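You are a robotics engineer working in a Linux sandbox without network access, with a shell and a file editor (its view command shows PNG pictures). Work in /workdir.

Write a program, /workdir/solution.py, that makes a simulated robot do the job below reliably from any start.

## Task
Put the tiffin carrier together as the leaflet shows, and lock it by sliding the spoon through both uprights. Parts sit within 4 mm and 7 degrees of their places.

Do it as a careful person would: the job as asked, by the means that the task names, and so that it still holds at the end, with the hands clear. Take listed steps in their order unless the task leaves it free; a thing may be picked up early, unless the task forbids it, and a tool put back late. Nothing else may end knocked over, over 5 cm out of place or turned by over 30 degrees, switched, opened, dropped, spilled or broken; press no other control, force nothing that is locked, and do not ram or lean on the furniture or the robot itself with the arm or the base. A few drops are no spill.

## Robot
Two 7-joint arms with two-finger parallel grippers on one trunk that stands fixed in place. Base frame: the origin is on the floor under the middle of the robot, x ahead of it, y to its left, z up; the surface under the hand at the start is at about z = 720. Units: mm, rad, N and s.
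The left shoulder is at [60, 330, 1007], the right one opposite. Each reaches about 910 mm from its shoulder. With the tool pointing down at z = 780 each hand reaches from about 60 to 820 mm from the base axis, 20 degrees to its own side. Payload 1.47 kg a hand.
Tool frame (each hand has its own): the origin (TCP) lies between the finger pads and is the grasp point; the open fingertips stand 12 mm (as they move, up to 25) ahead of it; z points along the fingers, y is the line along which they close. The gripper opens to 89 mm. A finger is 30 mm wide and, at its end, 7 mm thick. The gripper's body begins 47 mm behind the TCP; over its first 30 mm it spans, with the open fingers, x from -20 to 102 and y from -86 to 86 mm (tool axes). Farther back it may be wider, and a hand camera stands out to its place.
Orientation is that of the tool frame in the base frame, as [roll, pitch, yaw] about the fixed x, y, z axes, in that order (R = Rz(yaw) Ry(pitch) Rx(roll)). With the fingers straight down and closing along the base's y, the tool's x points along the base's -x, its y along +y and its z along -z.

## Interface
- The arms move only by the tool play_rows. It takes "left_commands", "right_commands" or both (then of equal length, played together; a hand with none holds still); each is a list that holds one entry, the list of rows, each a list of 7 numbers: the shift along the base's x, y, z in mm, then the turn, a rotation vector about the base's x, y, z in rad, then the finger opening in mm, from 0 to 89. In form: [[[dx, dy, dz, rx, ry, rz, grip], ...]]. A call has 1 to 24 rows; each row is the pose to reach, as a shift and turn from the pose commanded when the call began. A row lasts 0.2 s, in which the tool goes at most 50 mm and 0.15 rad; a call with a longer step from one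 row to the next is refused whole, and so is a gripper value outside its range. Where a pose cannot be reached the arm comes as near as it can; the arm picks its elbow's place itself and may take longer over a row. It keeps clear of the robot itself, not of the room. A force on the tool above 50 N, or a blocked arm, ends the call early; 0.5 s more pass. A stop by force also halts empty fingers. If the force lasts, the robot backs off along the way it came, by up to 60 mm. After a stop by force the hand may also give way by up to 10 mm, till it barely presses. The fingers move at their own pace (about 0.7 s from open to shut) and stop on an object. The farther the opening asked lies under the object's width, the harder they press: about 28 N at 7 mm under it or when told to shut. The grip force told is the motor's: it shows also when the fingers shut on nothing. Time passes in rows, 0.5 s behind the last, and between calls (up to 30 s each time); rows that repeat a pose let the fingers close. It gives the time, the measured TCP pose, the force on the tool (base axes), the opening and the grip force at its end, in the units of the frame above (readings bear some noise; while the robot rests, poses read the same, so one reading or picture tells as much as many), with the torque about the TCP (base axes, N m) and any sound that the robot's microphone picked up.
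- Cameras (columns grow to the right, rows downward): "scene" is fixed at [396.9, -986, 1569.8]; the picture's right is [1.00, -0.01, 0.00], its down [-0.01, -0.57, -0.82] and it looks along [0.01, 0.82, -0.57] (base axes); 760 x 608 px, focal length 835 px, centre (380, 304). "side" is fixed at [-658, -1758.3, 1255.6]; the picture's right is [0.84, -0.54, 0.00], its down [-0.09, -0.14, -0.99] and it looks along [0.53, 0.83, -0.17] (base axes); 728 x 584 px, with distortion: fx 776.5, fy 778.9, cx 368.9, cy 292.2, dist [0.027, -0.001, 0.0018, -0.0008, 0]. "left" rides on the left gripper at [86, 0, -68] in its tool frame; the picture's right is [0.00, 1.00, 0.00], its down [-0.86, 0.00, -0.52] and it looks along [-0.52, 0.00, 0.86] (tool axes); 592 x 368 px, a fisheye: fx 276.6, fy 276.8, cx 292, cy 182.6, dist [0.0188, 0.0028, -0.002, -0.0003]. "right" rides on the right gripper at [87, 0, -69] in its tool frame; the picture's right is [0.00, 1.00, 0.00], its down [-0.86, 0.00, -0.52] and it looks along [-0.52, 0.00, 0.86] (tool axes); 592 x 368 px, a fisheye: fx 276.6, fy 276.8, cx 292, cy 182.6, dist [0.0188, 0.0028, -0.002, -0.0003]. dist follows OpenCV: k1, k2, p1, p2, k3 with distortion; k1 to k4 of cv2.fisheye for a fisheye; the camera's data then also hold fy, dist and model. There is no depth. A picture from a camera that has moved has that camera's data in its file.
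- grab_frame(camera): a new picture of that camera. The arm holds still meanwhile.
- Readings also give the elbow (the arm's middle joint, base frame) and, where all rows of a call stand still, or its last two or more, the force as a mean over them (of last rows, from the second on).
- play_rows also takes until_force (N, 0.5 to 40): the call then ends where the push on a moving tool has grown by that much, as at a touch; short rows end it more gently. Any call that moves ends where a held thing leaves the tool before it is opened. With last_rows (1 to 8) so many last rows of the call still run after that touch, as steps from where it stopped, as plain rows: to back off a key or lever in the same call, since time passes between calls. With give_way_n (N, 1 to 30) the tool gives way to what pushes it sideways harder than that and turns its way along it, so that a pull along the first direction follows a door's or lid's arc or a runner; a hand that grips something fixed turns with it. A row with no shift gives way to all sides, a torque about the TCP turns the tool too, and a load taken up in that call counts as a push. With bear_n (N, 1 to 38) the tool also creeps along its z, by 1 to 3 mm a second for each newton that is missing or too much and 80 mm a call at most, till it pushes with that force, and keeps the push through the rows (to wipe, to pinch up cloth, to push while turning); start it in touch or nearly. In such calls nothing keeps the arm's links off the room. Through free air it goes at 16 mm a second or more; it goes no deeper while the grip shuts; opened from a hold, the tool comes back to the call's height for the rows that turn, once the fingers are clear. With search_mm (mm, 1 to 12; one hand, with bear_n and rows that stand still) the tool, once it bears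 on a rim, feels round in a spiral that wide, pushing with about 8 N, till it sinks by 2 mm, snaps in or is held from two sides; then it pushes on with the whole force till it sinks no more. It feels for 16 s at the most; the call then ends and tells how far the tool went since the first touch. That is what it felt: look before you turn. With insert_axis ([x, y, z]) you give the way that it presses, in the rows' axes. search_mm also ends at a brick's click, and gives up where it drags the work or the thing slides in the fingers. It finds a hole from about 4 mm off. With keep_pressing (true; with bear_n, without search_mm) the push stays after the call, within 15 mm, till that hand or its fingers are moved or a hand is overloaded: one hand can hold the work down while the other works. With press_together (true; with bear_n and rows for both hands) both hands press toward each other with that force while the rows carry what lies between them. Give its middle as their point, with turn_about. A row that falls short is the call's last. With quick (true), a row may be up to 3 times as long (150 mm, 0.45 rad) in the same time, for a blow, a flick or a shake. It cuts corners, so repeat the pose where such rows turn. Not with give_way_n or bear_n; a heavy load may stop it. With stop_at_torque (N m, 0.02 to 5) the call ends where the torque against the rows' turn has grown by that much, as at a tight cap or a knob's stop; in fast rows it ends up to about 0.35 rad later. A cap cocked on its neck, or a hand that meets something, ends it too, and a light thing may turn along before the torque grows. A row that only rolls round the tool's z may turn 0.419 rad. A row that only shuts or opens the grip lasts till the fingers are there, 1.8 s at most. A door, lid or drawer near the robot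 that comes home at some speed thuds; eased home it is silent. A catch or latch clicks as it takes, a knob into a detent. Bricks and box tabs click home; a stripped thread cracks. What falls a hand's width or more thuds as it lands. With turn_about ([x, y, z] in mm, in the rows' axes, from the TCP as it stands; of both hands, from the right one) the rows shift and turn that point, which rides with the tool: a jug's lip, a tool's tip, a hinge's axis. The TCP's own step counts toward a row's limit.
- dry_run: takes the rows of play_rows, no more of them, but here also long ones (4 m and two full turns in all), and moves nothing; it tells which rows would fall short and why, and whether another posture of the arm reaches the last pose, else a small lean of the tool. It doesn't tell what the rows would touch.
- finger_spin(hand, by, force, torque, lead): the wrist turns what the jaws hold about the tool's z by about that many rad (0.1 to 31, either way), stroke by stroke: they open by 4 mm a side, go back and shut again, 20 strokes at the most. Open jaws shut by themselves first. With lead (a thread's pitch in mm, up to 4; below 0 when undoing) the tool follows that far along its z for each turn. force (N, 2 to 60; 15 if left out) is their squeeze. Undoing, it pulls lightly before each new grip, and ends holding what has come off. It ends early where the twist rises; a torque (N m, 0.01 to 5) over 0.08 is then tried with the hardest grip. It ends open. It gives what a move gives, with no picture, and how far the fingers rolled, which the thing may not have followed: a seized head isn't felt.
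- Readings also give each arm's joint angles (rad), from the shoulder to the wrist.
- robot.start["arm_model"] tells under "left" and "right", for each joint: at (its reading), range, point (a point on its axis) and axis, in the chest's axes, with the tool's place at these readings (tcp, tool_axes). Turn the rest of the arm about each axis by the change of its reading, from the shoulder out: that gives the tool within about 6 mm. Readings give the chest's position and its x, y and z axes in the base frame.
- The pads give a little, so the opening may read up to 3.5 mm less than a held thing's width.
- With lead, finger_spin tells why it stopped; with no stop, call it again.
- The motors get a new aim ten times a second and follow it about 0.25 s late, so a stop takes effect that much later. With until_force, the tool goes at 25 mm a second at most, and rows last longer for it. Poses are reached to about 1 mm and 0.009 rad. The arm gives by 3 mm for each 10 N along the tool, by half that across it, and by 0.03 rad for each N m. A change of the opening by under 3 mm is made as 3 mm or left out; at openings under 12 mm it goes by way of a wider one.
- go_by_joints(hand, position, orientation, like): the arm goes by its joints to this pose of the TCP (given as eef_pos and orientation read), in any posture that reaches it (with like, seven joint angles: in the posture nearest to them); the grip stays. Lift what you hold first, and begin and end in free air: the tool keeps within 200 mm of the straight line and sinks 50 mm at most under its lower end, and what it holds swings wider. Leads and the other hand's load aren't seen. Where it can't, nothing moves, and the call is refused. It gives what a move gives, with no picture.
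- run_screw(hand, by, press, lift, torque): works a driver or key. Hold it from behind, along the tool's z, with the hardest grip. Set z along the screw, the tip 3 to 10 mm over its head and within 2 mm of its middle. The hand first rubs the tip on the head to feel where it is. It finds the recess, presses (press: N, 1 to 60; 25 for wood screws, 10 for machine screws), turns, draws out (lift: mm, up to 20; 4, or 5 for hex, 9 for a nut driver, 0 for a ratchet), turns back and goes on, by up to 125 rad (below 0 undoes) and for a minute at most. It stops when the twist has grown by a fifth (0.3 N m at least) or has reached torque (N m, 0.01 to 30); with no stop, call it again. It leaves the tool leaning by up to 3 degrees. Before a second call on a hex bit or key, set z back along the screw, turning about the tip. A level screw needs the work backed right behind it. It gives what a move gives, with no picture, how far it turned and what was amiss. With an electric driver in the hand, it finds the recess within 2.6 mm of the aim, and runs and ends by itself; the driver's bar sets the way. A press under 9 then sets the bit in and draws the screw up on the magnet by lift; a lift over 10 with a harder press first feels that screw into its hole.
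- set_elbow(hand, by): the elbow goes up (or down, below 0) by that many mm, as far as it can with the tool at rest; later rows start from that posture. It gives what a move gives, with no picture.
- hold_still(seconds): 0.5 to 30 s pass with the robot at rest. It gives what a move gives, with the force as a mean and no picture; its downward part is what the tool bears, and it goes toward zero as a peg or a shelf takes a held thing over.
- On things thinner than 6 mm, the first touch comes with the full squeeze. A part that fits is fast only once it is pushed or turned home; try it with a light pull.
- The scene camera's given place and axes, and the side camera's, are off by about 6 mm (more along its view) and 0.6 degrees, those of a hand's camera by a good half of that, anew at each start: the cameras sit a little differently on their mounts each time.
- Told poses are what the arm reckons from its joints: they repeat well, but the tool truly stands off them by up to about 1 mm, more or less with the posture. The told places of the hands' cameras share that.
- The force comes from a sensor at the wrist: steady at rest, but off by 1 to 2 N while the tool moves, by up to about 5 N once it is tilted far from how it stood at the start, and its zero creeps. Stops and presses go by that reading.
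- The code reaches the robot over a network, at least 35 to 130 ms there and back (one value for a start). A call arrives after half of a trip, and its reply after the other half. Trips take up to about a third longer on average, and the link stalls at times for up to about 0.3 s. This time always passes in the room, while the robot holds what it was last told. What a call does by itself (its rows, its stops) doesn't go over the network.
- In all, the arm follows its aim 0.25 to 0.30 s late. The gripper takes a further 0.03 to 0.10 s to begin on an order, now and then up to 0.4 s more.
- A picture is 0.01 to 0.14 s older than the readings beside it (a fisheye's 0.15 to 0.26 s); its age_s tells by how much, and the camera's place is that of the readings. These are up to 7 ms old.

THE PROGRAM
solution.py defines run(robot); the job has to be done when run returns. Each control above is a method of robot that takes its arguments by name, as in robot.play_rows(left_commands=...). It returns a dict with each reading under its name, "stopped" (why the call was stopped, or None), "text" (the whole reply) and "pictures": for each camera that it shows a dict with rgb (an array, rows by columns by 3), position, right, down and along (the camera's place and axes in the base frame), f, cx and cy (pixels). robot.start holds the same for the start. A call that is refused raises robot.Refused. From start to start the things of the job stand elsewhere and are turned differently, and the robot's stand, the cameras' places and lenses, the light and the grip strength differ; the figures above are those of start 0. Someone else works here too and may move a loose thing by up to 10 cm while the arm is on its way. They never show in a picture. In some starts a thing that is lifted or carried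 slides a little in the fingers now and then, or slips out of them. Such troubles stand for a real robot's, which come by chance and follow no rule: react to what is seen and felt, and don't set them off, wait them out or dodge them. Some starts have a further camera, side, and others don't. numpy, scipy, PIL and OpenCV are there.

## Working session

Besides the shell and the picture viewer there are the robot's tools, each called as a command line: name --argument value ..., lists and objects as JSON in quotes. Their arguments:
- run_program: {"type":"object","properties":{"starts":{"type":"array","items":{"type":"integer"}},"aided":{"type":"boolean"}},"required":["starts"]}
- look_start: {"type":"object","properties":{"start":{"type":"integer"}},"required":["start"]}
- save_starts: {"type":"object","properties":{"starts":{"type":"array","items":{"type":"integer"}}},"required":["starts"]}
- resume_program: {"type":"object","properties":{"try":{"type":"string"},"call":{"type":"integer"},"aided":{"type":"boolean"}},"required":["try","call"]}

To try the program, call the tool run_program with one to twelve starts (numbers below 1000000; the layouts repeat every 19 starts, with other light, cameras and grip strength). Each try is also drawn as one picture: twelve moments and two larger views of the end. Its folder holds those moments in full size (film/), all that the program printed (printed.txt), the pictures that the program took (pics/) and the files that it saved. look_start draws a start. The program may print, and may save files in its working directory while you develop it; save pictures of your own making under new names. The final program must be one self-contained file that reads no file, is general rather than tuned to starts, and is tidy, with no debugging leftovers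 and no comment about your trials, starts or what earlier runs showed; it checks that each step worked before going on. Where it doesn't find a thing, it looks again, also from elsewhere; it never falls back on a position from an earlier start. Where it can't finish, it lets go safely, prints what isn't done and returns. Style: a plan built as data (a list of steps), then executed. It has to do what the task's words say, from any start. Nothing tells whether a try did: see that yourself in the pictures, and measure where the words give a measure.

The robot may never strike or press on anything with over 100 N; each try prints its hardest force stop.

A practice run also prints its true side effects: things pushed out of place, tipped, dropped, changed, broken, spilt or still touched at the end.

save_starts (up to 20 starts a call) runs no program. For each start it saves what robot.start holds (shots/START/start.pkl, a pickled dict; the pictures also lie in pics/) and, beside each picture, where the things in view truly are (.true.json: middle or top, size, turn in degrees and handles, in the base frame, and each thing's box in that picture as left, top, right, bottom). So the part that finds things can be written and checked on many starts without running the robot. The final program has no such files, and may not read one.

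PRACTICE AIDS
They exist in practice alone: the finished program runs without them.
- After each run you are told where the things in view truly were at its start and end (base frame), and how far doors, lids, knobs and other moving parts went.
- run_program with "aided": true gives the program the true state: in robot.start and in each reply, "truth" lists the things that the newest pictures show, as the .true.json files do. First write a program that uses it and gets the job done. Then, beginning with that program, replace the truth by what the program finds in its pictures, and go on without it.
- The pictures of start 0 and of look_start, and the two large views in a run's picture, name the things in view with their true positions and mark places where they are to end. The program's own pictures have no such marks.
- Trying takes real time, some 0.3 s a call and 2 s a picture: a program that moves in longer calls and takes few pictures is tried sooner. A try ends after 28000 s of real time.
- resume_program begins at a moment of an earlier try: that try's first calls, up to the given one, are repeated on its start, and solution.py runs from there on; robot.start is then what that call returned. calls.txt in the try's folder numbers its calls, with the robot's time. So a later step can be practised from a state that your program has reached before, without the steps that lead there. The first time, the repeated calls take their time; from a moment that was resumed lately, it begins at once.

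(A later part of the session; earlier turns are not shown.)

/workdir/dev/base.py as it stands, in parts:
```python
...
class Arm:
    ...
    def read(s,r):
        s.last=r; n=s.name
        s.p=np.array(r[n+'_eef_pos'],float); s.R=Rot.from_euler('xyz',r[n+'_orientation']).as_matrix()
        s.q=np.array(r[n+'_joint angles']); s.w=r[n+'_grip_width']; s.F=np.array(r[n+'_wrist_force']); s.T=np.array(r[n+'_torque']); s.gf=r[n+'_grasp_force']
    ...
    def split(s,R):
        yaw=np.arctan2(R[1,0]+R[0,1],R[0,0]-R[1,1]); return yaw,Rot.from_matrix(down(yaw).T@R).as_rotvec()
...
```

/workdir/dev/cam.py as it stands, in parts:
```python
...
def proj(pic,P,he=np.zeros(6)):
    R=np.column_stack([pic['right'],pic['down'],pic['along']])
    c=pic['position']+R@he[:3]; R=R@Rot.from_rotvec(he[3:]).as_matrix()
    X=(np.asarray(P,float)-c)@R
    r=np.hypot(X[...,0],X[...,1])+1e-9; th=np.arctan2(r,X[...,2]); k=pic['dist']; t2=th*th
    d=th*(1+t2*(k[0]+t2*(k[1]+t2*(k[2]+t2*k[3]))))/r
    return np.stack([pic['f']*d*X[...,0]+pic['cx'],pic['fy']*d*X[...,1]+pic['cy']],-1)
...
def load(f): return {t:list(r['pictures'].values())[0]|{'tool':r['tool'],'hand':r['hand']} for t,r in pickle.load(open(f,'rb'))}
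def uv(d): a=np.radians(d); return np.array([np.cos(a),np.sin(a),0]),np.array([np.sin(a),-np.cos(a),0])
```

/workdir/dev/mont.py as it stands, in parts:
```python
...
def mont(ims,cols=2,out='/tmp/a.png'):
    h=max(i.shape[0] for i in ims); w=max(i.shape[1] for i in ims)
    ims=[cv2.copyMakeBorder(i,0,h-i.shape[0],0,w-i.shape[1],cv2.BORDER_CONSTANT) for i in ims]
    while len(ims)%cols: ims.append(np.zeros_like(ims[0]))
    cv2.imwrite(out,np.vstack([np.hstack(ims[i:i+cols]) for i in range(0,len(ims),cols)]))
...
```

View /tmp/a.png

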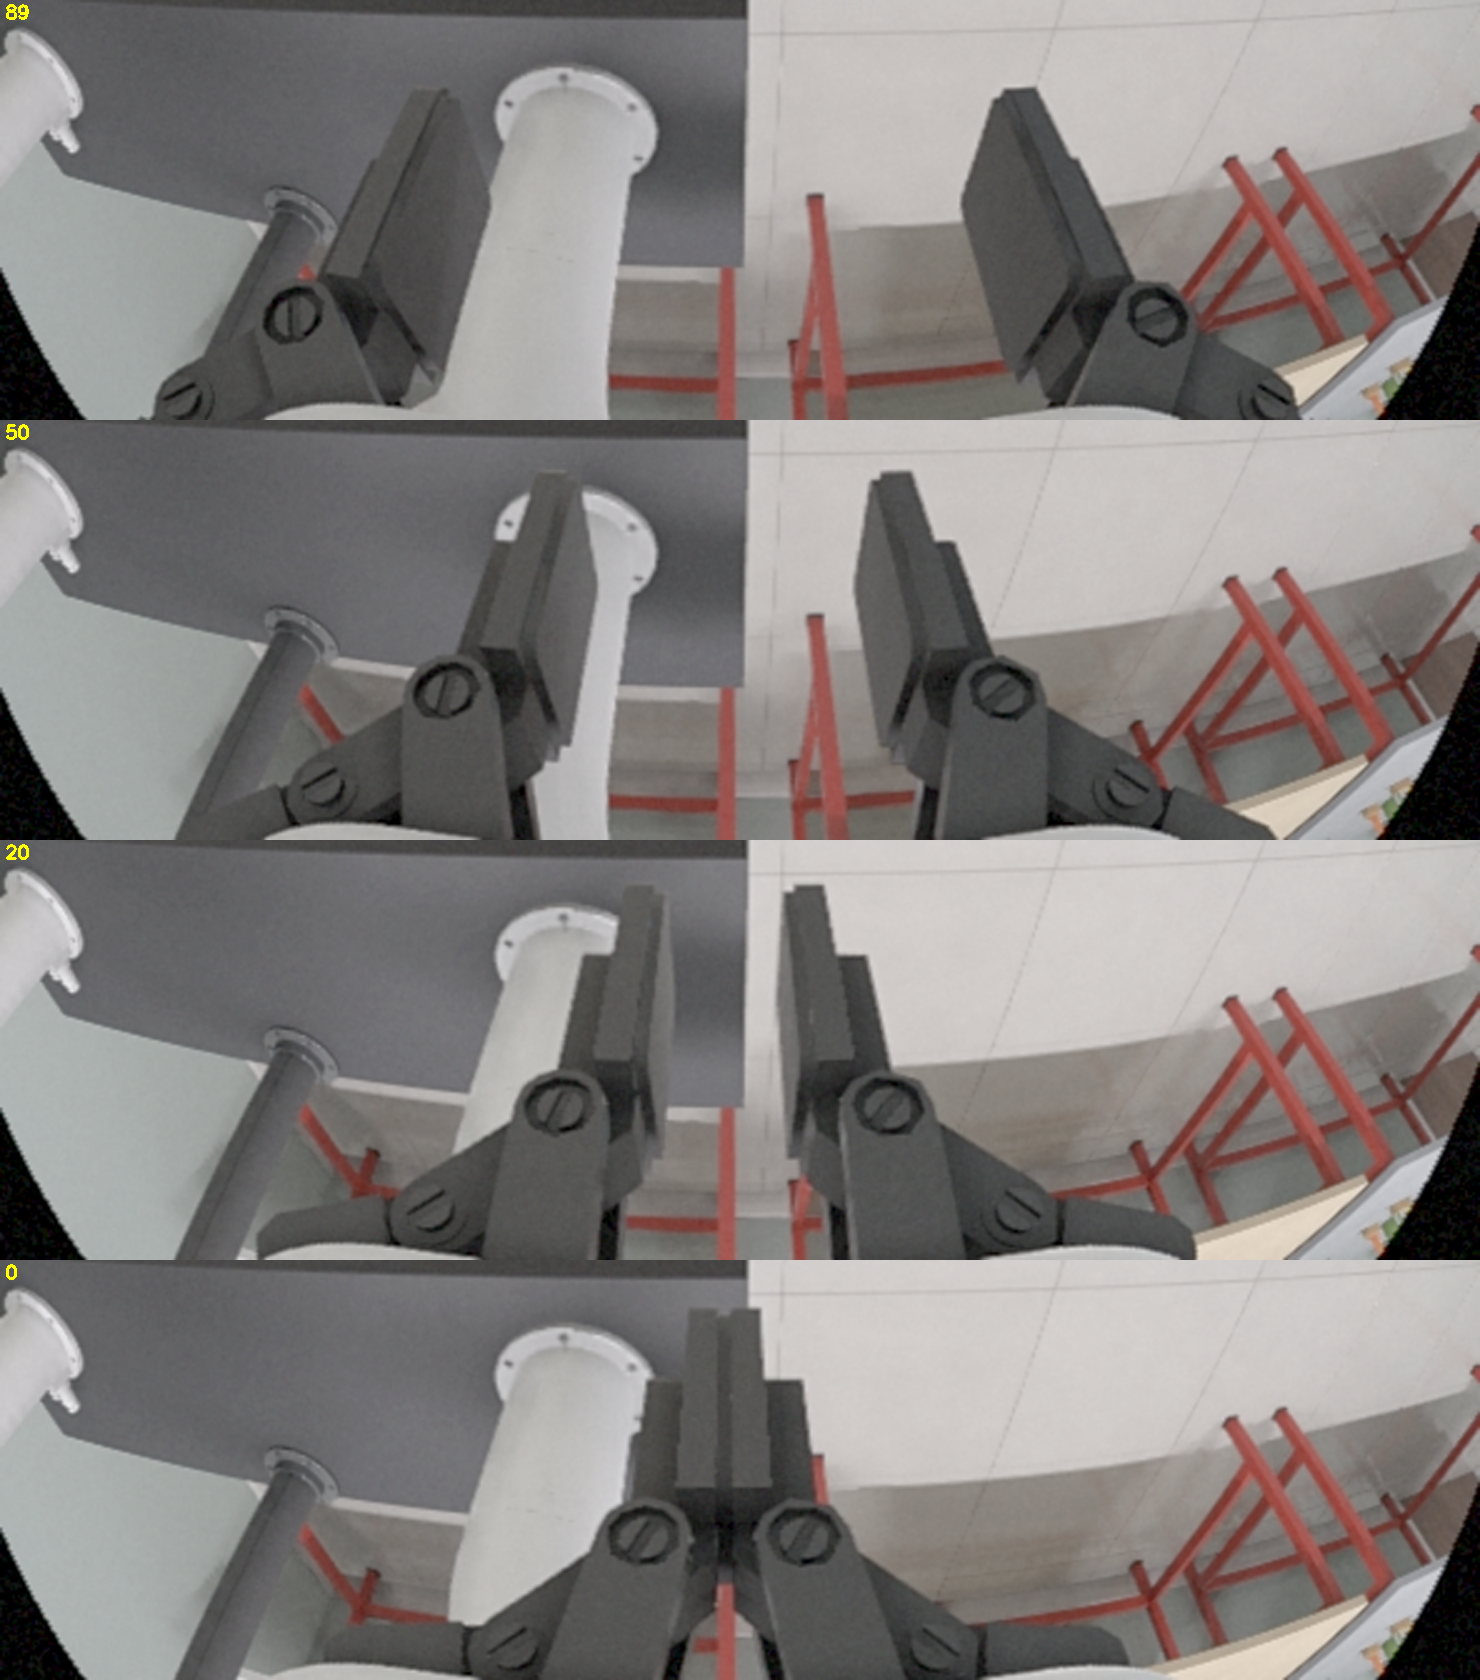

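```bash
cd /workdir; cat > dev/vis.py <<'EOF'
import numpy as np, cv2
from scipy.spatial.transform import Rotation as Rot
def unit(v): return v/(np.linalg.norm(v,axis=-1,keepdims=True)+1e-12)
def turn(v): return Rot.from_rotvec(v).as_matrix()
class Shape:
    def __init__(s,step=2.0): s.rows=[]; s.solids=[]; s.step=step
    def add(s,P,T,A=0,B=0,r=0):
        row=np.zeros((len(P),13)); row[:,:3]=P; row[:,3:6]=T; row[:,6:9]=A; row[:,9:12]=B; row[:,12]=r; s.rows.append(row)
    def line(s,a,b,A=0,B=0,r=0):
        a,b=np.array(a,float),np.array(b,float); n=max(1,int(np.linalg.norm(b-a)/s.step-0.37))
        s.add(a+np.outer((np.arange(n)+1)/(n+1),b-a),unit(b-a),A,B,r)
    def ring(s,R,z,face=1,r=0,n=96,side=1):
        t=np.arange(n)*2*np.pi/n; e=np.column_stack([np.cos(t),np.sin(t),0*t])
        s.add(R*e+[0,0,z],np.cross([0,0,1],e),side*e,[0,0,face],r)
    def rod(s,a,b,r):
        s.line(a,b,r=r); s.line(a,b,r=-r)
    def prism(s,poly,lo,hi,axes=(0,1,2),skip=(),hole=False):
        M=np.eye(3)[list(axes)]; poly=np.array(poly,float); mid=poly.mean(0)
        for i,(a,b) in enumerate(zip(poly,np.roll(poly,-1,0))):
            if i in skip: continue
            n=unit(np.array([b[1]-a[1],a[0]-b[0]])); n=n*np.sign(n@(a-mid))*(-1 if hole else 1)
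            for h,f in ((lo,-1),(hi,1)): s.line(np.r_[a,h]@M,np.r_[b,h]@M,np.r_[n,0]@M,f*np.sign(hi-lo)*M[2])
    def box(s,a,b): s.solids.append((np.minimum(a,b),np.maximum(a,b),None))
    def cyl(s,a,b,axis=2): s.solids.append((np.minimum(a,b),np.maximum(a,b),axis))
    def slotted(s,outer,inner,lo,hi,axes=(0,1,2),skip=()):
        rect=lambda q:[(q[0],-q[2]),(q[1],-q[2]),(q[1],q[2]),(q[0],q[2])]
        M=np.eye(3)[list(axes)]
        s.prism(rect(outer),lo,hi,axes,skip); s.prism(rect(inner),lo,hi,axes,hole=True)
        for u0,u1,v0,v1 in ((outer[0],inner[0],-outer[2],outer[2]),(inner[1],outer[1],-outer[2],outer[2]),(outer[0],outer[1],inner[2],outer[2]),(outer[0],outer[1],-inner[2],-outer[2])):
            s.box(np.array([u0,v0,lo])@M,np.array([u1,v1,hi])@M)
    def done(s): s.E=np.vstack(s.rows); return s
    def hides(s,P,eye):
        D=eye-P; D=np.where(np.abs(D)<1e-9,1e-9,D); out=np.zeros(len(P),bool)
        for lo,hi,axis in s.solids:
            a,b=(lo+.15-P)/D,(hi-.15-P)/D; t0,t1=np.minimum(a,b),np.maximum(a,b)
            t0,t1=np.maximum(t0.max(1),0.4/np.linalg.norm(D,axis=1)),np.minimum(t1.min(1),1)
            if axis is not None:
                k=[i for i in range(3) if i!=axis]; h=(hi-lo)[k]/2-.15; p=(P-(lo+hi)/2)[:,k]/h; d=D[:,k]/h
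                t=np.clip(-(p*d).sum(1)/(d*d).sum(1),t0,np.maximum(t0,t1))
                t1=np.where(((p+t[:,None]*d)**2).sum(1)<1,t1,-1)
            out|=t0<t1
        return out
    def points(s,eye):
        P,T,A,B,r=s.E[:,:3],s.E[:,3:6],s.E[:,6:9],s.E[:,9:12],s.E[:,12]
        v=unit(eye-P); a,b=(A*v).sum(1),(B*v).sum(1)
        P=P+r[:,None]*unit(np.cross(T,v))
        w=np.where((r!=0)|(a*b<0),1.0,np.where(a>0,0.3,0.0))
        return P,T,w*~s.hides(P,eye)
class View:
    def __init__(s,pic):
        s.pic=pic; rgb=pic['rgb'].astype(np.float32)
        rgb=rgb*(150/np.median(rgb[40:220,100:-100].reshape(-1,3),axis=0).mean())
        M=np.array([[.33,.34,.33],[.9,0,-.9],[-.5,1,-.5]],np.float32)
        s.F=cv2.GaussianBlur((rgb@M.T).astype(np.float32),(0,0),0.7)
        s.R0=Rot.from_matrix(np.column_stack([pic['right'],pic['down'],pic['along']])).as_matrix(); s.c0=np.array(pic['position'],float)
        s.fs=1; s.set(np.zeros(6))
    def set(s,he): s.c=s.c0+s.R0@he[:3]; s.R=s.R0@turn(he[3:6])
    def project(s,P):
        X=(P-s.c)@s.R; r=np.hypot(X[...,0],X[...,1])+1e-9; th=np.arctan2(r,X[...,2]); k=s.pic['dist']; t2=th*th
        d=s.fs*np.minimum(th,1.5)*(1+t2*(k[0]+t2*(k[1]+t2*(k[2]+t2*k[3]))))/r
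        return np.stack([s.pic['f']*d*X[...,0]+s.pic['cx'],s.pic['fy']*d*X[...,1]+s.pic['cy']],-1)
    def inside(s,u,m=3):
        h,w=s.F.shape[:2]
        return (u[...,0]>m)&(u[...,0]<w-m)&(u[...,1]>m)&(u[...,1]<h-m)&(np.hypot(u[...,0]-s.pic['cx'],u[...,1]-s.pic['cy'])<290)
    def edges(s,u,n,sig):
        t=np.arange(-np.ceil(2.5*sig+1.5),np.ceil(2.5*sig+1.5)+.1,.5); tang=n[:,::-1]*[1,-1]; prof=0
        for k in (-1.2,0,1.2):
            m=(u[:,None]+k*tang[:,None]+t[None,:,None]*n[:,None]).astype(np.float32)
            prof=prof+cv2.remap(s.F,m[...,0],m[...,1],cv2.INTER_CUBIC,borderMode=cv2.BORDER_REPLICATE)/3
        g=np.linalg.norm(prof[:,2:]-prof[:,:-2],axis=2); t=t[2:-2]; a,b,c=g[:,:-2],g[:,1:-1],g[:,2:]
        sc=((b>=a)&(b>c))*(b*b/(b*b+36))*np.exp(-t*t/(2*sig*sig)); j=sc.argmax(1); i=np.arange(len(u)); a,b,c=a[i,j],b[i,j],c[i,j]
        return t[j]+np.clip(.25*(a-c)/(a-2*b+c-1e-9),-.25,.25),(sc[i,j]>0)*b*b/(b*b+36)
def hand_shape(width):
    s=Shape()
    for k in (-1,1):
        s.box([-17,k*(width/2-1.5),-30],[17,k*(width/2+16),27-12*(width/89)**2]); s.box([-19,k*(width/2-12),-60],[19,k*(width/2+42),-3-12*(width/89)**2])
    s.box([-40,-60,-200],[24,60,-42]); return s
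def tin(d,h):
    s=Shape(); R=d['tR']; b=d['tb']
    s.ring(R-b,h-b,r=b); s.ring(R-b,h-b,r=-b); s.rod([0,0,6],[0,0,h-5],d['tw']); s.ring(d['tw'],d['tz'],-1)
    s.cyl([-d['tw'],-d['tw'],d['tz']],[d['tw'],d['tw'],h-2*b-.5])
    for k in (-1,1): s.slotted((k*52,k*d['ex'],d['ew']),(k*d['sx0'],k*d['sx1'],d['sw']),h-d['ez0'],h-d['ez1'],skip=(3,))
    return s.done()
def lid(d):
    s=Shape(); R=d['lR']; s.ring(R,d['lz1']); s.ring(R,d['lz0'],-1); s.cyl([-R,-R,d['lz0']],[R,R,d['lz1']])
    r=d['kr']; b=d['kb']; s.ring(r-b,d['kz']-b,r=b,n=24); s.ring(r-b,d['kz']-b,r=-b,n=24); s.rod([0,0,17],[0,0,24],r); s.cyl([-r,-r,16],[r,r,d['kz']-.6]); s.ring(d['nr'],d['lz1'],-1,n=24); s.cyl([-d['nr'],-d['nr'],8],[d['nr'],d['nr'],16])
    return s.done()
def frame(d):
    s=Shape(); R=d['fR']; t=d['ft']; s.ring(R,t); s.ring(R,0,-1); s.cyl([-R,-R,0],[R,R,t]); w=d['uw']
    for k in (-1,1):
        x0,x1=k*d['ux0'],k*d['ux1']
        s.prism([(k*47,-w),(x0,-w),(x0,w),(k*47,w)],0,t,skip=(1,3)); s.box([k*40,-w,0],[x0,w,t])
        s.slotted((2,d['uz'],w),(d['hz0'],d['hz1'],d['hw']),x0,x1,(2,1,0),skip=(1,3))
        s.prism([(d['uz'],-w),(d['top'],-d['tipw']),(d['top'],d['tipw']),(d['uz'],w)],x0,x1,(2,1,0),skip=(3,))
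        s.box([x0,-d['tipw'],d['uz']],[x1,d['tipw'],d['top']])
    return s.done()
def handle(d):
    s=Shape()
    for k in (-1,1):
        s.slotted((0,k*d['px'],d['pw']),(k*d['qx0'],k*d['qx1'],d['qw']),d['pz0'],d['pz1'],skip=(3,))
        t=np.arange(24)*np.pi/12; e=np.column_stack([0*t,np.cos(t),np.sin(t)]); s.add(e*d['ge']+[k*d['gx'],0,d['gz']],np.cross([1,0,0],e),e,[k,0,0])
    s.rod([-34,0,d['gz']],[34,0,d['gz']],d['gr']); r=d['gr']; s.cyl([-d['gx'],-r,d['gz']-r],[d['gx'],r,d['gz']+r],0)
    return s.done()
def spoon(d):
    s=Shape(); w=d['aw']; z=d['az']
    s.prism([(48,-w),(d['ax1'],-w),(d['ax0'],-d['at']),(d['ax0'],d['at']),(d['ax1'],w),(48,w)],z-d['ah'],z+d['ah'],skip=(5,)); s.box([d['ax1'],-w,z-d['ah']],[60,w,z+d['ah']])
    t=np.linspace(-2.7,2.7,40); b=d['bb']; P=np.column_stack([d['bx']+(d['ba']-b)*np.cos(t),(d['bw']-b)*np.sin(t),0*t+d['bz']]); T=unit(np.column_stack([-d['ba']*np.sin(t),d['bw']*np.cos(t),0*t]))
    s.add(P,T,r=b); return s.done()
def fingers(d,width):
    s=Shape(1.0); g=width/2+d['fg']
    for k in (-1,1):
        y=k*g; o=k*(g+d['fo'])
        s.line([-12,y,d['fz']],[11,y,d['fz']],r=1e-6); s.line([d['fx0'],y,d['fz']-2],[d['fx0'],y,d['fz']-30],r=1e-6)
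        s.line([d['fx1'],o,d['fz1']-1],[d['fx1'],o,d['fz1']-11],r=1e-6); s.line([d['fx1'],k*(g+2.5),d['fz1']],[d['fx1'],k*(g+6.5),d['fz1']],r=1e-6)
    return s.done()
DIM=dict(tR=52,tb=1.5,tw=51.5,tz=4,ex=66,ew=12.5,sx0=56,sx1=63.5,sw=9.5,ez0=12,ez1=8,lR=53,lz0=5,lz1=8,kr=9,kb=1.5,kz=26,nr=7,
 fR=46,ft=2,uw=7.5,ux0=58.5,ux1=61,uz=186,top=198,tipw=2.5,hz0=172,hz1=182,hw=5,px=68,pw=14,qx0=55,qx1=63.5,qw=10,pz0=20,pz1=22.5,ge=7.5,gx=37,gz=65,gr=8,
 aw=4,az=24,ah=1.4,ax0=-93.5,ax1=-84,at=2,bx=72.5,ba=21,bw=14,bz=24,bb=.7,fg=0,fo=7,fz=11,fx0=-14,fx1=15,fz1=12)
def model(n,d):
    if n in('deep','medium','shallow'): return tin(d,dict(deep=62,medium=52,shallow=42)[n])
    return globals()[n](d)
EOF
cat > dev/ba.py <<'EOF'
import sys; sys.path.insert(0,'/workdir/dev')
from vis import *; from cam import load; from mont import *
import pickle
runs=sys.argv[1:]
views=[];objs={};hes={}
for r in runs:
    for t,p in load(f'/workdir/runs/{r}/log.pkl').items():
        n=t.split('_')[1]
        if n in('start','open'): continue
        v=View(p); v.key=(r,p['hand']); v.tag=t; v.obj=(r,n); v.off=np.zeros(6); views.append(v); hes[v.key]=np.zeros(7)
        for th in p['truth']:
            if n in th['name']: objs[v.obj]=np.array([*th['centre'][:2],np.radians(th['yaw'])]); 
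truth={k:v.copy() for k,v in objs.items()}
d=dict(DIM); names=list(d)
def setv(v):
    he=hes[v.key]; v.set(he[:6]+v.off); v.fs=1+he[6]
def step(sig,use,freedim,draw=None):
    idx={}; n=0
    for k in hes: idx[k]=n; n+=7
    for k in objs: idx[k]=n; n+=3
    for v in views: idx[id(v)]=n; n+=6
    D0=n; n+=len(names); H=np.zeros((n,n)); b=np.zeros(n); res=[]
    mods={}
    for nm in use:
        f=(lambda dd: fingers(dd,89)) if nm=='fingers' else (lambda dd: model(nm,dd))
        m=f(d); dm={}
        if freedim:
            for j,k in enumerate(names):
                m2=f(d|{k:d[k]+1e-4})
                if m2.E.shape==m.E.shape and np.abs(m2.E-m.E).max()>0: dm[j]=m2
        mods[nm]=(m,dm)
    for v in views:
        setv(v); tp,tR=v.pic['tool']
        for nm in (v.obj[1],'fingers'):
            if nm not in use: continue
            m,dm=mods[nm]
            if nm=='fingers':
                if abs(v.pic['width']-89)>1: continue
                v.set(hes[v.key][:6]); o,R=tp,tR
            else: q=objs[v.obj]; o=np.array([q[0],q[1],720]); R=turn([0,0,q[2]])
            eye=R.T@(v.c-o); P,T,w=m.points(eye); X=P@R.T+o; u=v.project(X)
            ok=(w>0)&v.inside(u)
            if nm!='fingers': ok&=~hand_shape(v.pic['width']).hides((X-tp)@tR,tR.T@(v.c-tp))
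            if ok.sum()<5: continue
            X,u,w=X[ok],u[ok],w[ok]; tg=unit(v.project(X+.01*T[ok]@R.T)-u); nn=tg[:,::-1]*[1,-1]
            e,s=v.edges(u,nn,sig); W=w*s/(1+(e/(.6*sig))**2)*(.02 if nm=='fingers' else .3)
            res+=list(e[(s>.5)&(w>.5)])
            if draw is not None and v.tag in draw:
                im=draw[v.tag].setdefault(v.key,cv2.resize(v.pic['rgb'][:,:,::-1],None,fx=3,fy=3,interpolation=cv2.INTER_CUBIC))
                for a,ww in zip(u,w): cv2.circle(im,tuple(int(round(c*3+1)) for c in a),1,(0,255,0) if ww>.5 else (0,0,255),-1)
            g=np.stack([((v.project(X+.01*a)-u)*nn).sum(1)/.01 for a in np.eye(3)],1)
            Jc=np.hstack([-g@v.R,-np.cross(X-v.c,g)@v.R]); cols=list(range(idx[v.key],idx[v.key]+7)); J=[Jc,((u-[292,182.6])*nn).sum(1)[:,None]]
            if nm!='fingers':
                J+=[Jc,g[:,:2],np.cross(X-o,g)[:,2:]]; cols+=list(range(idx[id(v)],idx[id(v)]+6))+list(range(idx[v.obj],idx[v.obj]+3))
            for j,m2 in dm.items():
                E=m2.E; P2=E[:,:3]+E[:,12:]*unit(np.cross(E[:,3:6],unit(eye-E[:,:3])))
                J.append((((P2-P)[ok]@R.T)*g).sum(1)[:,None]/1e-4); cols.append(D0+j)
            J=np.hstack(J); H[np.ix_(cols,cols)]+=J.T@(J*W[:,None])/.3**2; b[cols]+=J.T@(W*e)/.3**2
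    def prior(i,x,sg):
        k=np.arange(i,i+len(x)); H[k,k]+=1/np.array(sg)**2; b[k]-=x/np.array(sg)**2
    for k in hes: prior(idx[k],hes[k],[4,4,6,.01,.01,.01,FS])
    for k in objs: prior(idx[k],objs[k]-truth[k],[1,1,.02])
    for v in views: prior(idx[id(v)],v.off,[.4]*3+[.001]*3)
    prior(D0,np.array([d[k]-DIM[k] for k in names]),[3]*len(names))
    x=np.linalg.solve(H,b)
    for k in hes: hes[k]+=x[idx[k]:idx[k]+7]
    for k in objs: objs[k]+=x[idx[k]:idx[k]+3]
    for v in views: v.off+=x[idx[id(v)]:idx[id(v)]+6]
    for j,k in enumerate(names): d[k]+=x[D0+j]
    print(sig,len(res),'mad',round(float(np.median(np.abs(res))),3))
FS=1e-5
tins=['deep','medium','shallow']; allp=tins+['lid','frame','handle','spoon']
for sig in (12,12,10,8,8,6,6,4,4,3): step(sig,tins+['frame'],False)
for sig in (4,4,3,3,2,2,1.5,1.5,1.5,1,1,1,1): step(sig,allp+['fingers'],True)
np.set_printoptions(precision=4,suppress=True,linewidth=150)
for k in hes: print(k,hes[k])
FS=.02
draw={t:{} for t in ['left_deep_1','left_spoon_0','left_frame_5','right_lid_0','right_handle_3','right_medium_0']}
for i in range(4): step(1,allp+['fingers'],True)
step(1,allp+['fingers'],True,draw)
for k in hes: print(k,hes[k])
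for k in objs: print(k,np.round((objs[k]-truth[k])*[1,1,57.3],2))
print('off rms',np.std([v.off for v in views],axis=0))
print({k:round(float(v),2) for k,v in d.items()})
pickle.dump((d,hes,objs),open('/workdir/dev/ba.pkl','wb'))
mont([lab(list(x.values())[0][200:850,450:1330],t) for t,x in draw.items()],2)
EOF
time python3 dev/ba.py 005_start0 005_start12 | tail -42
```

```text
4 38532 mad 0.582
4 38687 mad 0.37
3 38430 mad 0.357
3 38312 mad 0.34
2 38092 mad 0.328
2 38075 mad 0.306
1.5 37879 mad 0.296
1.5 37723 mad 0.278
1.5 37672 mad 0.268
1 37352 mad 0.257
1 37209 mad 0.244
1 37191 mad 0.24
1 37198 mad 0.238
('005_start0', 'left') [-2.9266 -2.404  -8.8699 -0.0032  0.0016  0.     -0.    ]
('005_start0', 'right') [ 1.0377 -1.2113 -0.2304  0.002   0.0029  0.0009 -0.    ]
('005_start12', 'left') [ 4.4734 -1.0403  2.7807  0.0007  0.0013 -0.0031 -0.    ]
('005_start12', 'right') [ 0.9536  0.7237  6.9221 -0.006  -0.0055  0.0007 -0.    ]
1 37224 mad 0.238
1 37184 mad 0.237
1 37185 mad 0.237
1 37196 mad 0.238
1 37186 mad 0.237
('005_start0', 'left') [-2.9218 -2.4619 -8.4775 -0.0035  0.0016  0.     -0.0023]
('005_start0', 'right') [ 1.0364 -1.2846  0.1137  0.0015  0.0029  0.0009 -0.0021]
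('005_start12', 'left') [ 4.4792 -1.0985  3.0906  0.0003  0.0013 -0.003  -0.002 ]
('005_start12', 'right') [ 0.9488  0.6522  7.25   -0.0064 -0.0055  0.0007 -0.0021]
('005_start0', 'deep') [0.69 0.7  0.31]
('005_start0', 'shallow') [ 0.35  0.99 -0.41]
('005_start0', 'spoon') [-0.1   0.12  0.17]
('005_start0', 'frame') [ 0.03 -0.09 -0.01]
('005_start0', 'medium') [-0.34 -0.33 -0.19]
('005_start0', 'lid') [-0.78 -0.42 -0.12]
('005_start0', 'handle') [-1.    0.23 -0.13]
('005_start12', 'deep') [-0.87  0.48  0.22]
('005_start12', 'shallow') [-0.08 -0.35  0.05]
('005_start12', 'spoon') [-0.46  0.24  0.1 ]
('005_start12', 'frame') [ 0.11  0.02 -0.17]
('005_start12', 'medium') [-0.03 -0.52 -0.03]
('005_start12', 'lid') [ 0.97  0.38 -0.15]
('005_start12', 'handle') [ 0.99  0.26 -0.  ]
off rms [0.269  0.2511 0.287  0.0008 0.0008 0.0006]
{'tR': 50.92, 'tb': 0.85, 'tw': 51.19, 'tz': 6.77, 'ex': 64.96, 'ew': 12.21, 'sx0': 55.16, 'sx1': 62.32, 'sw': 9.59, 'ez0': 10.15, 'ez1': 9.94, 'lR': 51.7, 'lz0': 6.39, 'lz1': 8.67, 'kr': 10.43, 'kb': 0.02, 'kz': 24.56, 'nr': 8.41, 'fR': 45.49, 'ft': 4.12, 'uw': 7.7, 'ux0': 57.44, 'ux1': 60.11, 'uz': 185.25, 'top': 196.83, 'tipw': 2.94, 'hz0': 171.74, 'hz1': 180.85, 'hw': 5.3, 'px': 67.09, 'pw': 14.13, 'qx0': 55.23, 'qx1': 62.49, 'qw': 9.46, 'pz0': 22.31, 'pz1': 22.48, 'ge': 5.96, 'gx': 37.41, 'gz': 64.48, 'gr': 7.57, 'aw': 3.84, 'az': 25.88, 'ah': 0.18, 'ax0': -92.73, 'ax1': -86.14, 'at': 2.59, 'bx': 70.68, 'ba': 20.73, 'bw': 13.49, 'bz': 26.04, 'bb': 0.43, 'fg': 0.25, 'fo': 6.64, 'fz': 13.7, 'fx0': -16.35, 'fx1': 14.52, 'fz1': 12.2}
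real	0m28.649s
user	0m28.035s
sys	0m0.989s
```

View /tmp/a.png

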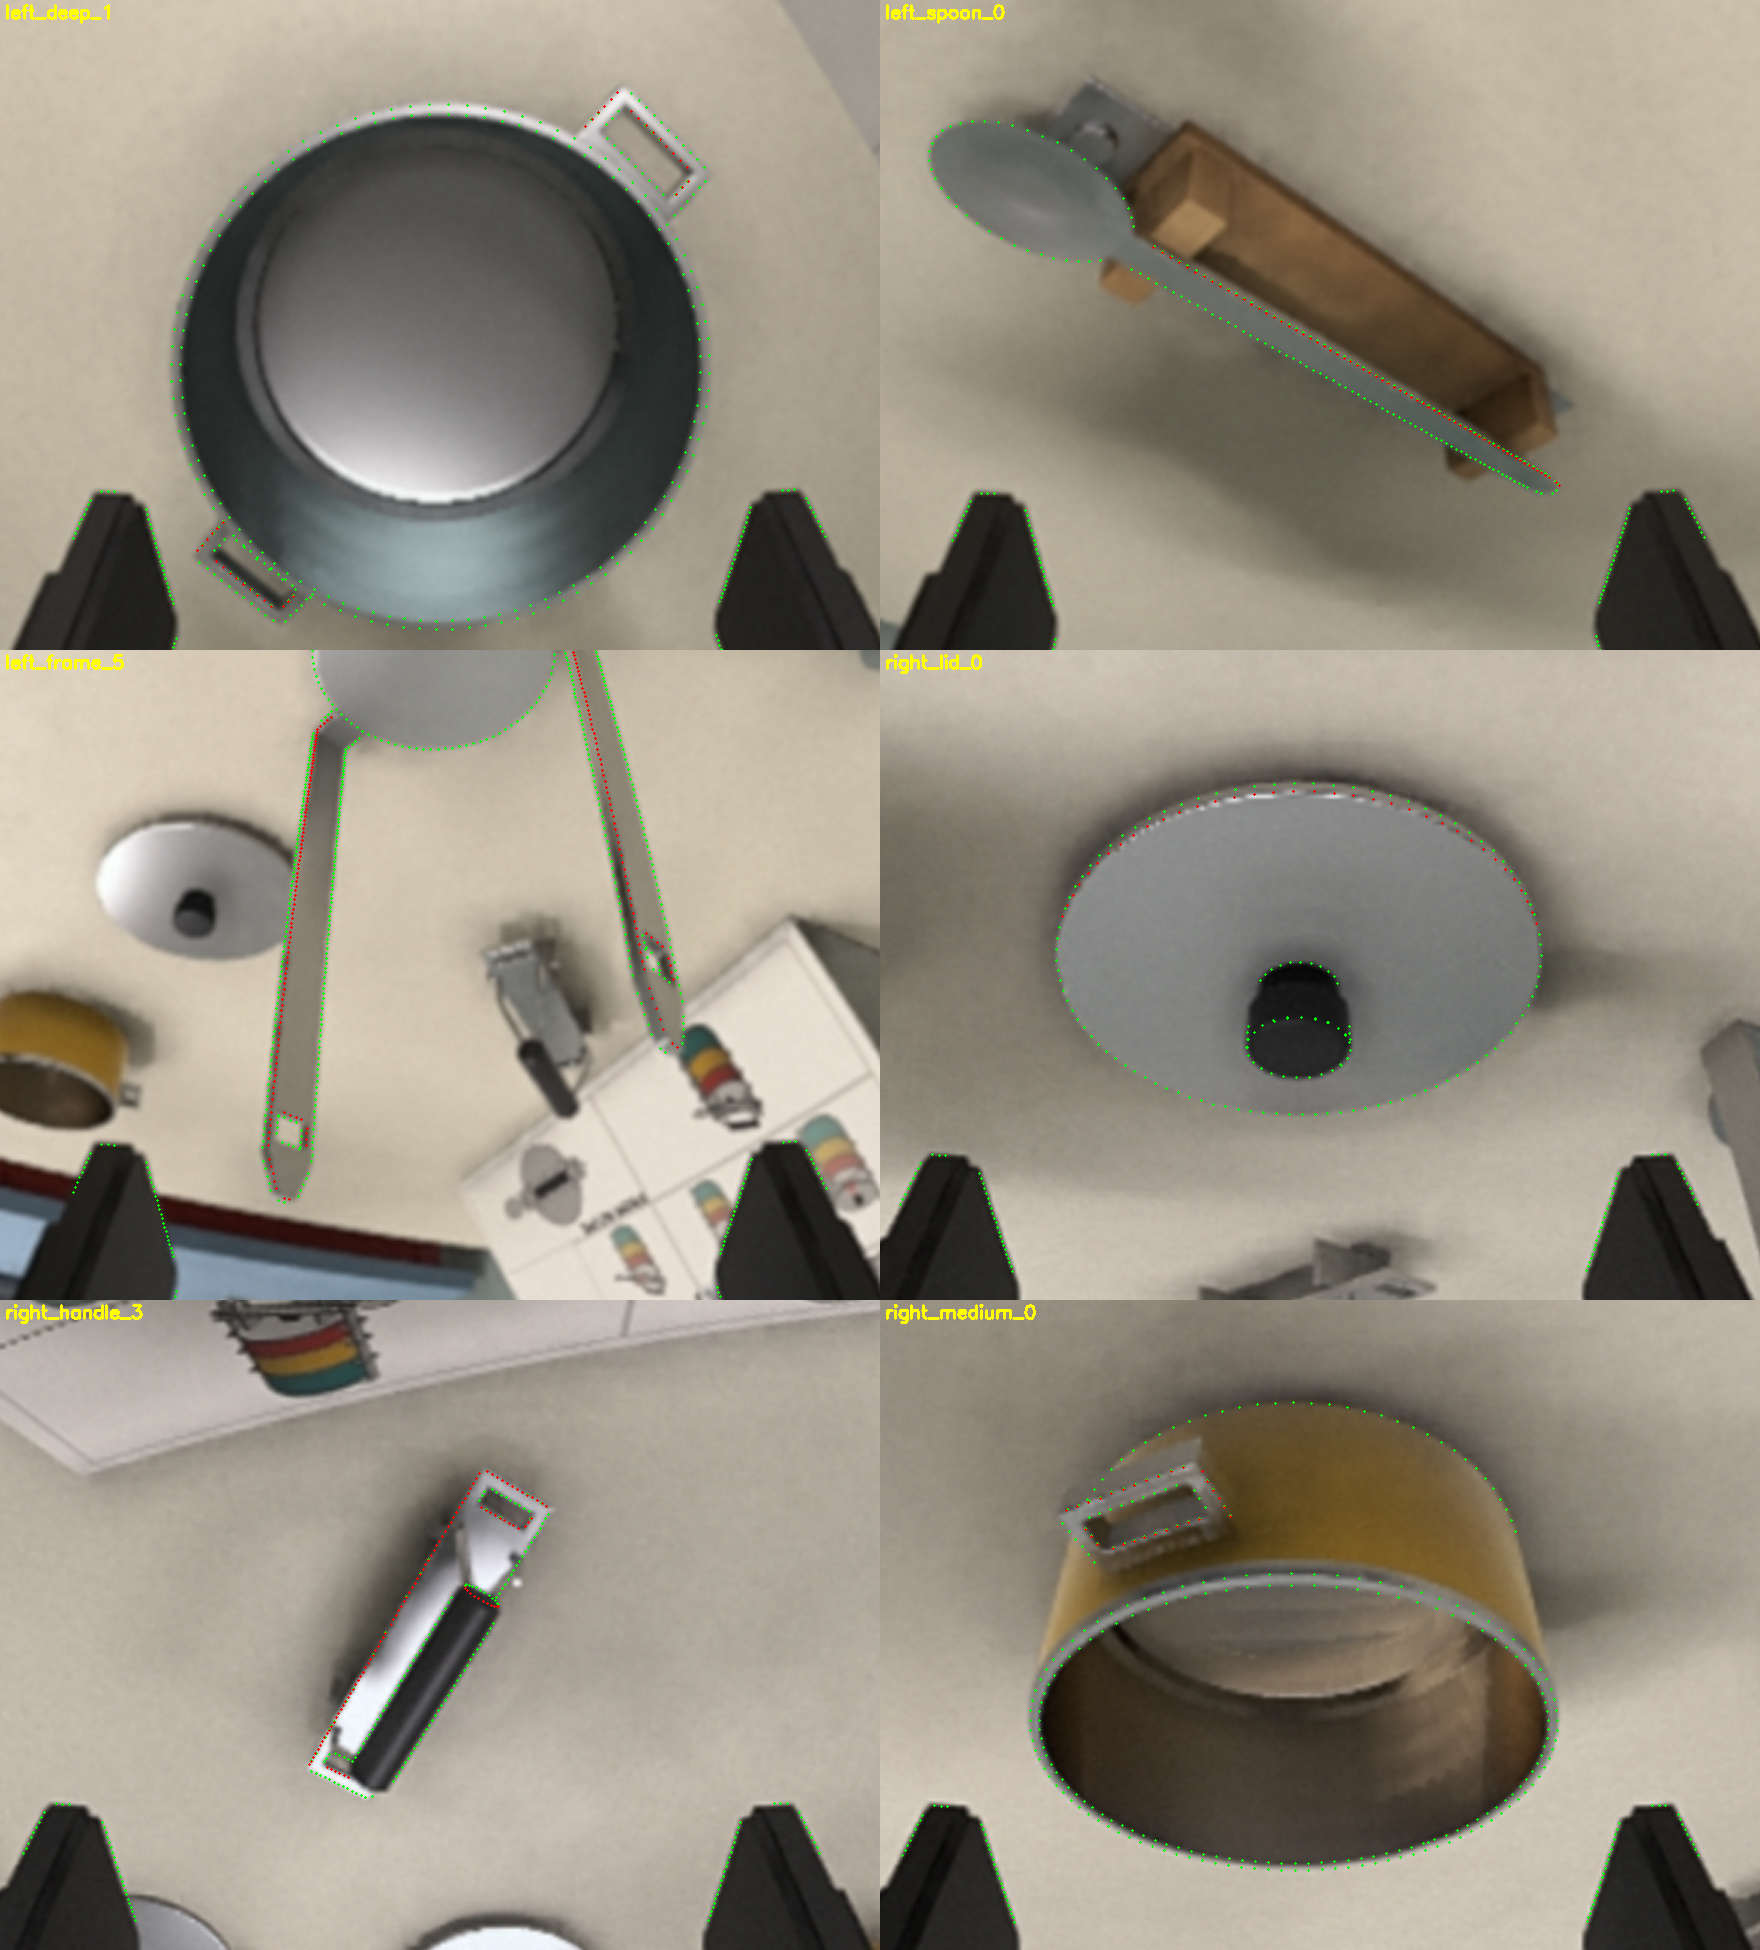

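```bash
cd /workdir; python3 - <<'EOF'
import re
s=open('dev/vis.py').read()
s=s.replace("s.ring(R-b,h-b,r=b); s.ring(R-b,h-b,r=-b);","s.ring(R-b,h-b-d['tdz'],r=b); s.ring(d['ti'],h-d['tiz'],side=-1); s.ring(d['tbr'],h-d['tband'],-1);")
s=s.replace("[d['tw'],d['tw'],h-2*b-.5])","[d['tw'],d['tw'],h-3])")
i=s.index('DIM=dict'); j=s.index('def model')
s=s[:i]+"""DIM=dict(tR=51.4,tb=.9,tdz=0,ti=49.3,tiz=0.3,tbr=51.4,tband=3.2,tw=51.2,tz=6.7,ex=65,ew=12.2,sx0=55.2,sx1=62.4,sw=9.5,ez0=12.5,ez1=8.5,lR=51.7,lz0=6.3,lz1=8.7,kr=10.45,kb=.6,kz=24.8,nr=8.4,
 fR=45.5,ft=3.5,uw=7.7,ux0=57.5,ux1=60.1,uz=185.2,top=196.9,tipw=2.9,hz0=171.7,hz1=180.9,hw=5.3,px=67.1,pw=14.1,qx0=55.2,qx1=62.5,qw=9.5,pz0=20.5,pz1=23,ge=6.5,gx=37.4,gz=64.5,gr=7.6,
 aw=3.7,az=25.4,ah=1.1,ax0=-92.7,ax1=-85,at=2.2,bx=70.7,ba=20.7,bw=13.5,bz=26,bb=.5,fg=0.25,fo=6.64,fz=13.7,fx0=-16.35,fx1=14.5,fz1=12.2)
"""+s[j:]
open('dev/vis.py','w').write(s)
s=open('dev/ba.py').read()
s=s.replace("for sig in (4,4,3,3,2,2,1.5,1.5,1.5,1,1,1,1): step(sig,allp+['fingers'],True)","for sig in (4,3,3,2,2,1.5,1.5,1): step(sig,allp+['fingers'],False)\nfor sig in (1,1,.8,.8,.7,.7,.7,.7): step(sig,allp+['fingers'],True)")
s=s.replace("FS=.02\n","").replace("step(1,allp","step(.7,allp").replace("'left_deep_1','left_spoon_0','left_frame_5','right_lid_0','right_handle_3','right_medium_0'","'right_handle_0','right_medium_4'")
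open('dev/ba.py','w').write(s)
EOF
time python3 dev/ba.py 005_start0 005_start12 | tail -22
cat > /tmp/t.py <<'EOF'
import sys; sys.path.insert(0,'/workdir/dev')
from cam import *; from mont import *
D=load('/workdir/runs/004_start0/log.pkl'); d,hes,objs=pickle.load(open('/workdir/dev/ba.pkl','rb'))
hl,hr=hes[('005_start0','left')][:6],hes[('005_start0','right')][:6]
Z=np.array([0,0,1.])
a=rect(D['spoonside'],[580-3.8,351,745],uv(90)[0],-Z,(-100,100),(-12,12),s=8,he=hl,grid=5)
b=rect(D['spoontop'],[580,351,746.5],*uv(90),(-100,100),(-17,17),s=8,he=hl,grid=5)
# leaflet plane: find by rectifying on a plane tilted 54 deg
u=np.array([np.cos(np.radians(-87)),np.sin(np.radians(-87)),0]); n=np.array([np.cos(np.radians(3)),np.sin(np.radians(3)),0]); up=n*np.cos(np.radians(54.5))+Z*np.sin(np.radians(54.5))
c=rect(D['leaf'],np.array([800,-87,720])-n*96,u,-up,(20,180),(-100,-5),s=10,he=hr,grid=0)
cv2.imwrite('/tmp/leaf.png',c)
mont([np.vstack([a,b,c[:,:1600]])],1,'/tmp/b.png')
EOF
python3 /tmp/t.py
```

```text
0.7 34889 mad 0.237
0.7 34863 mad 0.236
('005_start0', 'left') [-2.9548 -2.7402 -7.3876 -0.0025  0.0021 -0.0001  0.    ]
('005_start0', 'right') [ 0.991  -1.5662  1.1306  0.0022  0.0031  0.0006 -0.    ]
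('005_start12', 'left') [ 4.3453 -1.4511  4.2551  0.0011  0.0016 -0.0036 -0.    ]
('005_start12', 'right') [ 0.8527  0.3686  8.0475 -0.0054 -0.0049  0.0001  0.    ]
('005_start0', 'deep') [0.98 0.83 0.14]
('005_start0', 'shallow') [ 0.45  1.21 -0.37]
('005_start0', 'spoon') [-0.04  0.11  0.11]
('005_start0', 'frame') [ 0.05 -0.09  0.03]
('005_start0', 'medium') [-0.17 -0.49 -0.21]
('005_start0', 'lid') [-0.71 -0.48 -0.1 ]
('005_start0', 'handle') [-0.97  0.31 -0.21]
('005_start12', 'deep') [-0.63  0.43  0.23]
('005_start12', 'shallow') [ 0.15 -0.14  0.03]
('005_start12', 'spoon') [-0.47 -0.03  0.2 ]
('005_start12', 'frame') [ 0.15  0.04 -0.14]
('005_start12', 'medium') [-0.29 -0.41 -0.  ]
('005_start12', 'lid') [ 1.01  0.42 -0.09]
('005_start12', 'handle') [ 1.07  0.32 -0.  ]
off rms [0.2923 0.3269 0.8283 0.0008 0.0007 0.0005]
{'tR': 50.48, 'tb': -0.63, 'tdz': 3.16, 'ti': 48.72, 'tiz': 1.97, 'tbr': 50.49, 'tband': 5.44, 'tw': 50.73, 'tz': 5.74, 'ex': 64.27, 'ew': 12.24, 'sx0': 54.56, 'sx1': 61.77, 'sw': 9.48, 'ez0': 16.56, 'ez1': 11.12, 'lR': 51.53, 'lz0': 5.45, 'lz1': 7.87, 'kr': 10.39, 'kb': 0.03, 'kz': 23.8, 'nr': 8.35, 'fR': 45.28, 'ft': 4.02, 'uw': 7.67, 'ux0': 57.17, 'ux1': 59.85, 'uz': 184.42, 'top': 196.0, 'tipw': 2.92, 'hz0': 170.97, 'hz1': 180.08, 'hw': 5.26, 'px': 66.77, 'pw': 13.86, 'qx0': 54.85, 'qx1': 62.05, 'qw': 9.41, 'pz0': 19.04, 'pz1': 21.81, 'ge': 5.71, 'gx': 37.24, 'gz': 63.53, 'gr': 7.55, 'aw': 3.73, 'az': 24.66, 'ah': 0.89, 'ax0': -92.13, 'ax1': -85.61, 'at': 1.88, 'bx': 70.03, 'ba': 20.5, 'bw': 13.45, 'bz': 25.5, 'bb': 0.39, 'fg': -0.29, 'fo': 6.39, 'fz': 14.06, 'fx0': -15.47, 'fx1': 15.27, 'fz1': 12.29}
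real	0m26.586s
user	0m26.350s
sys	0m0.664s
```

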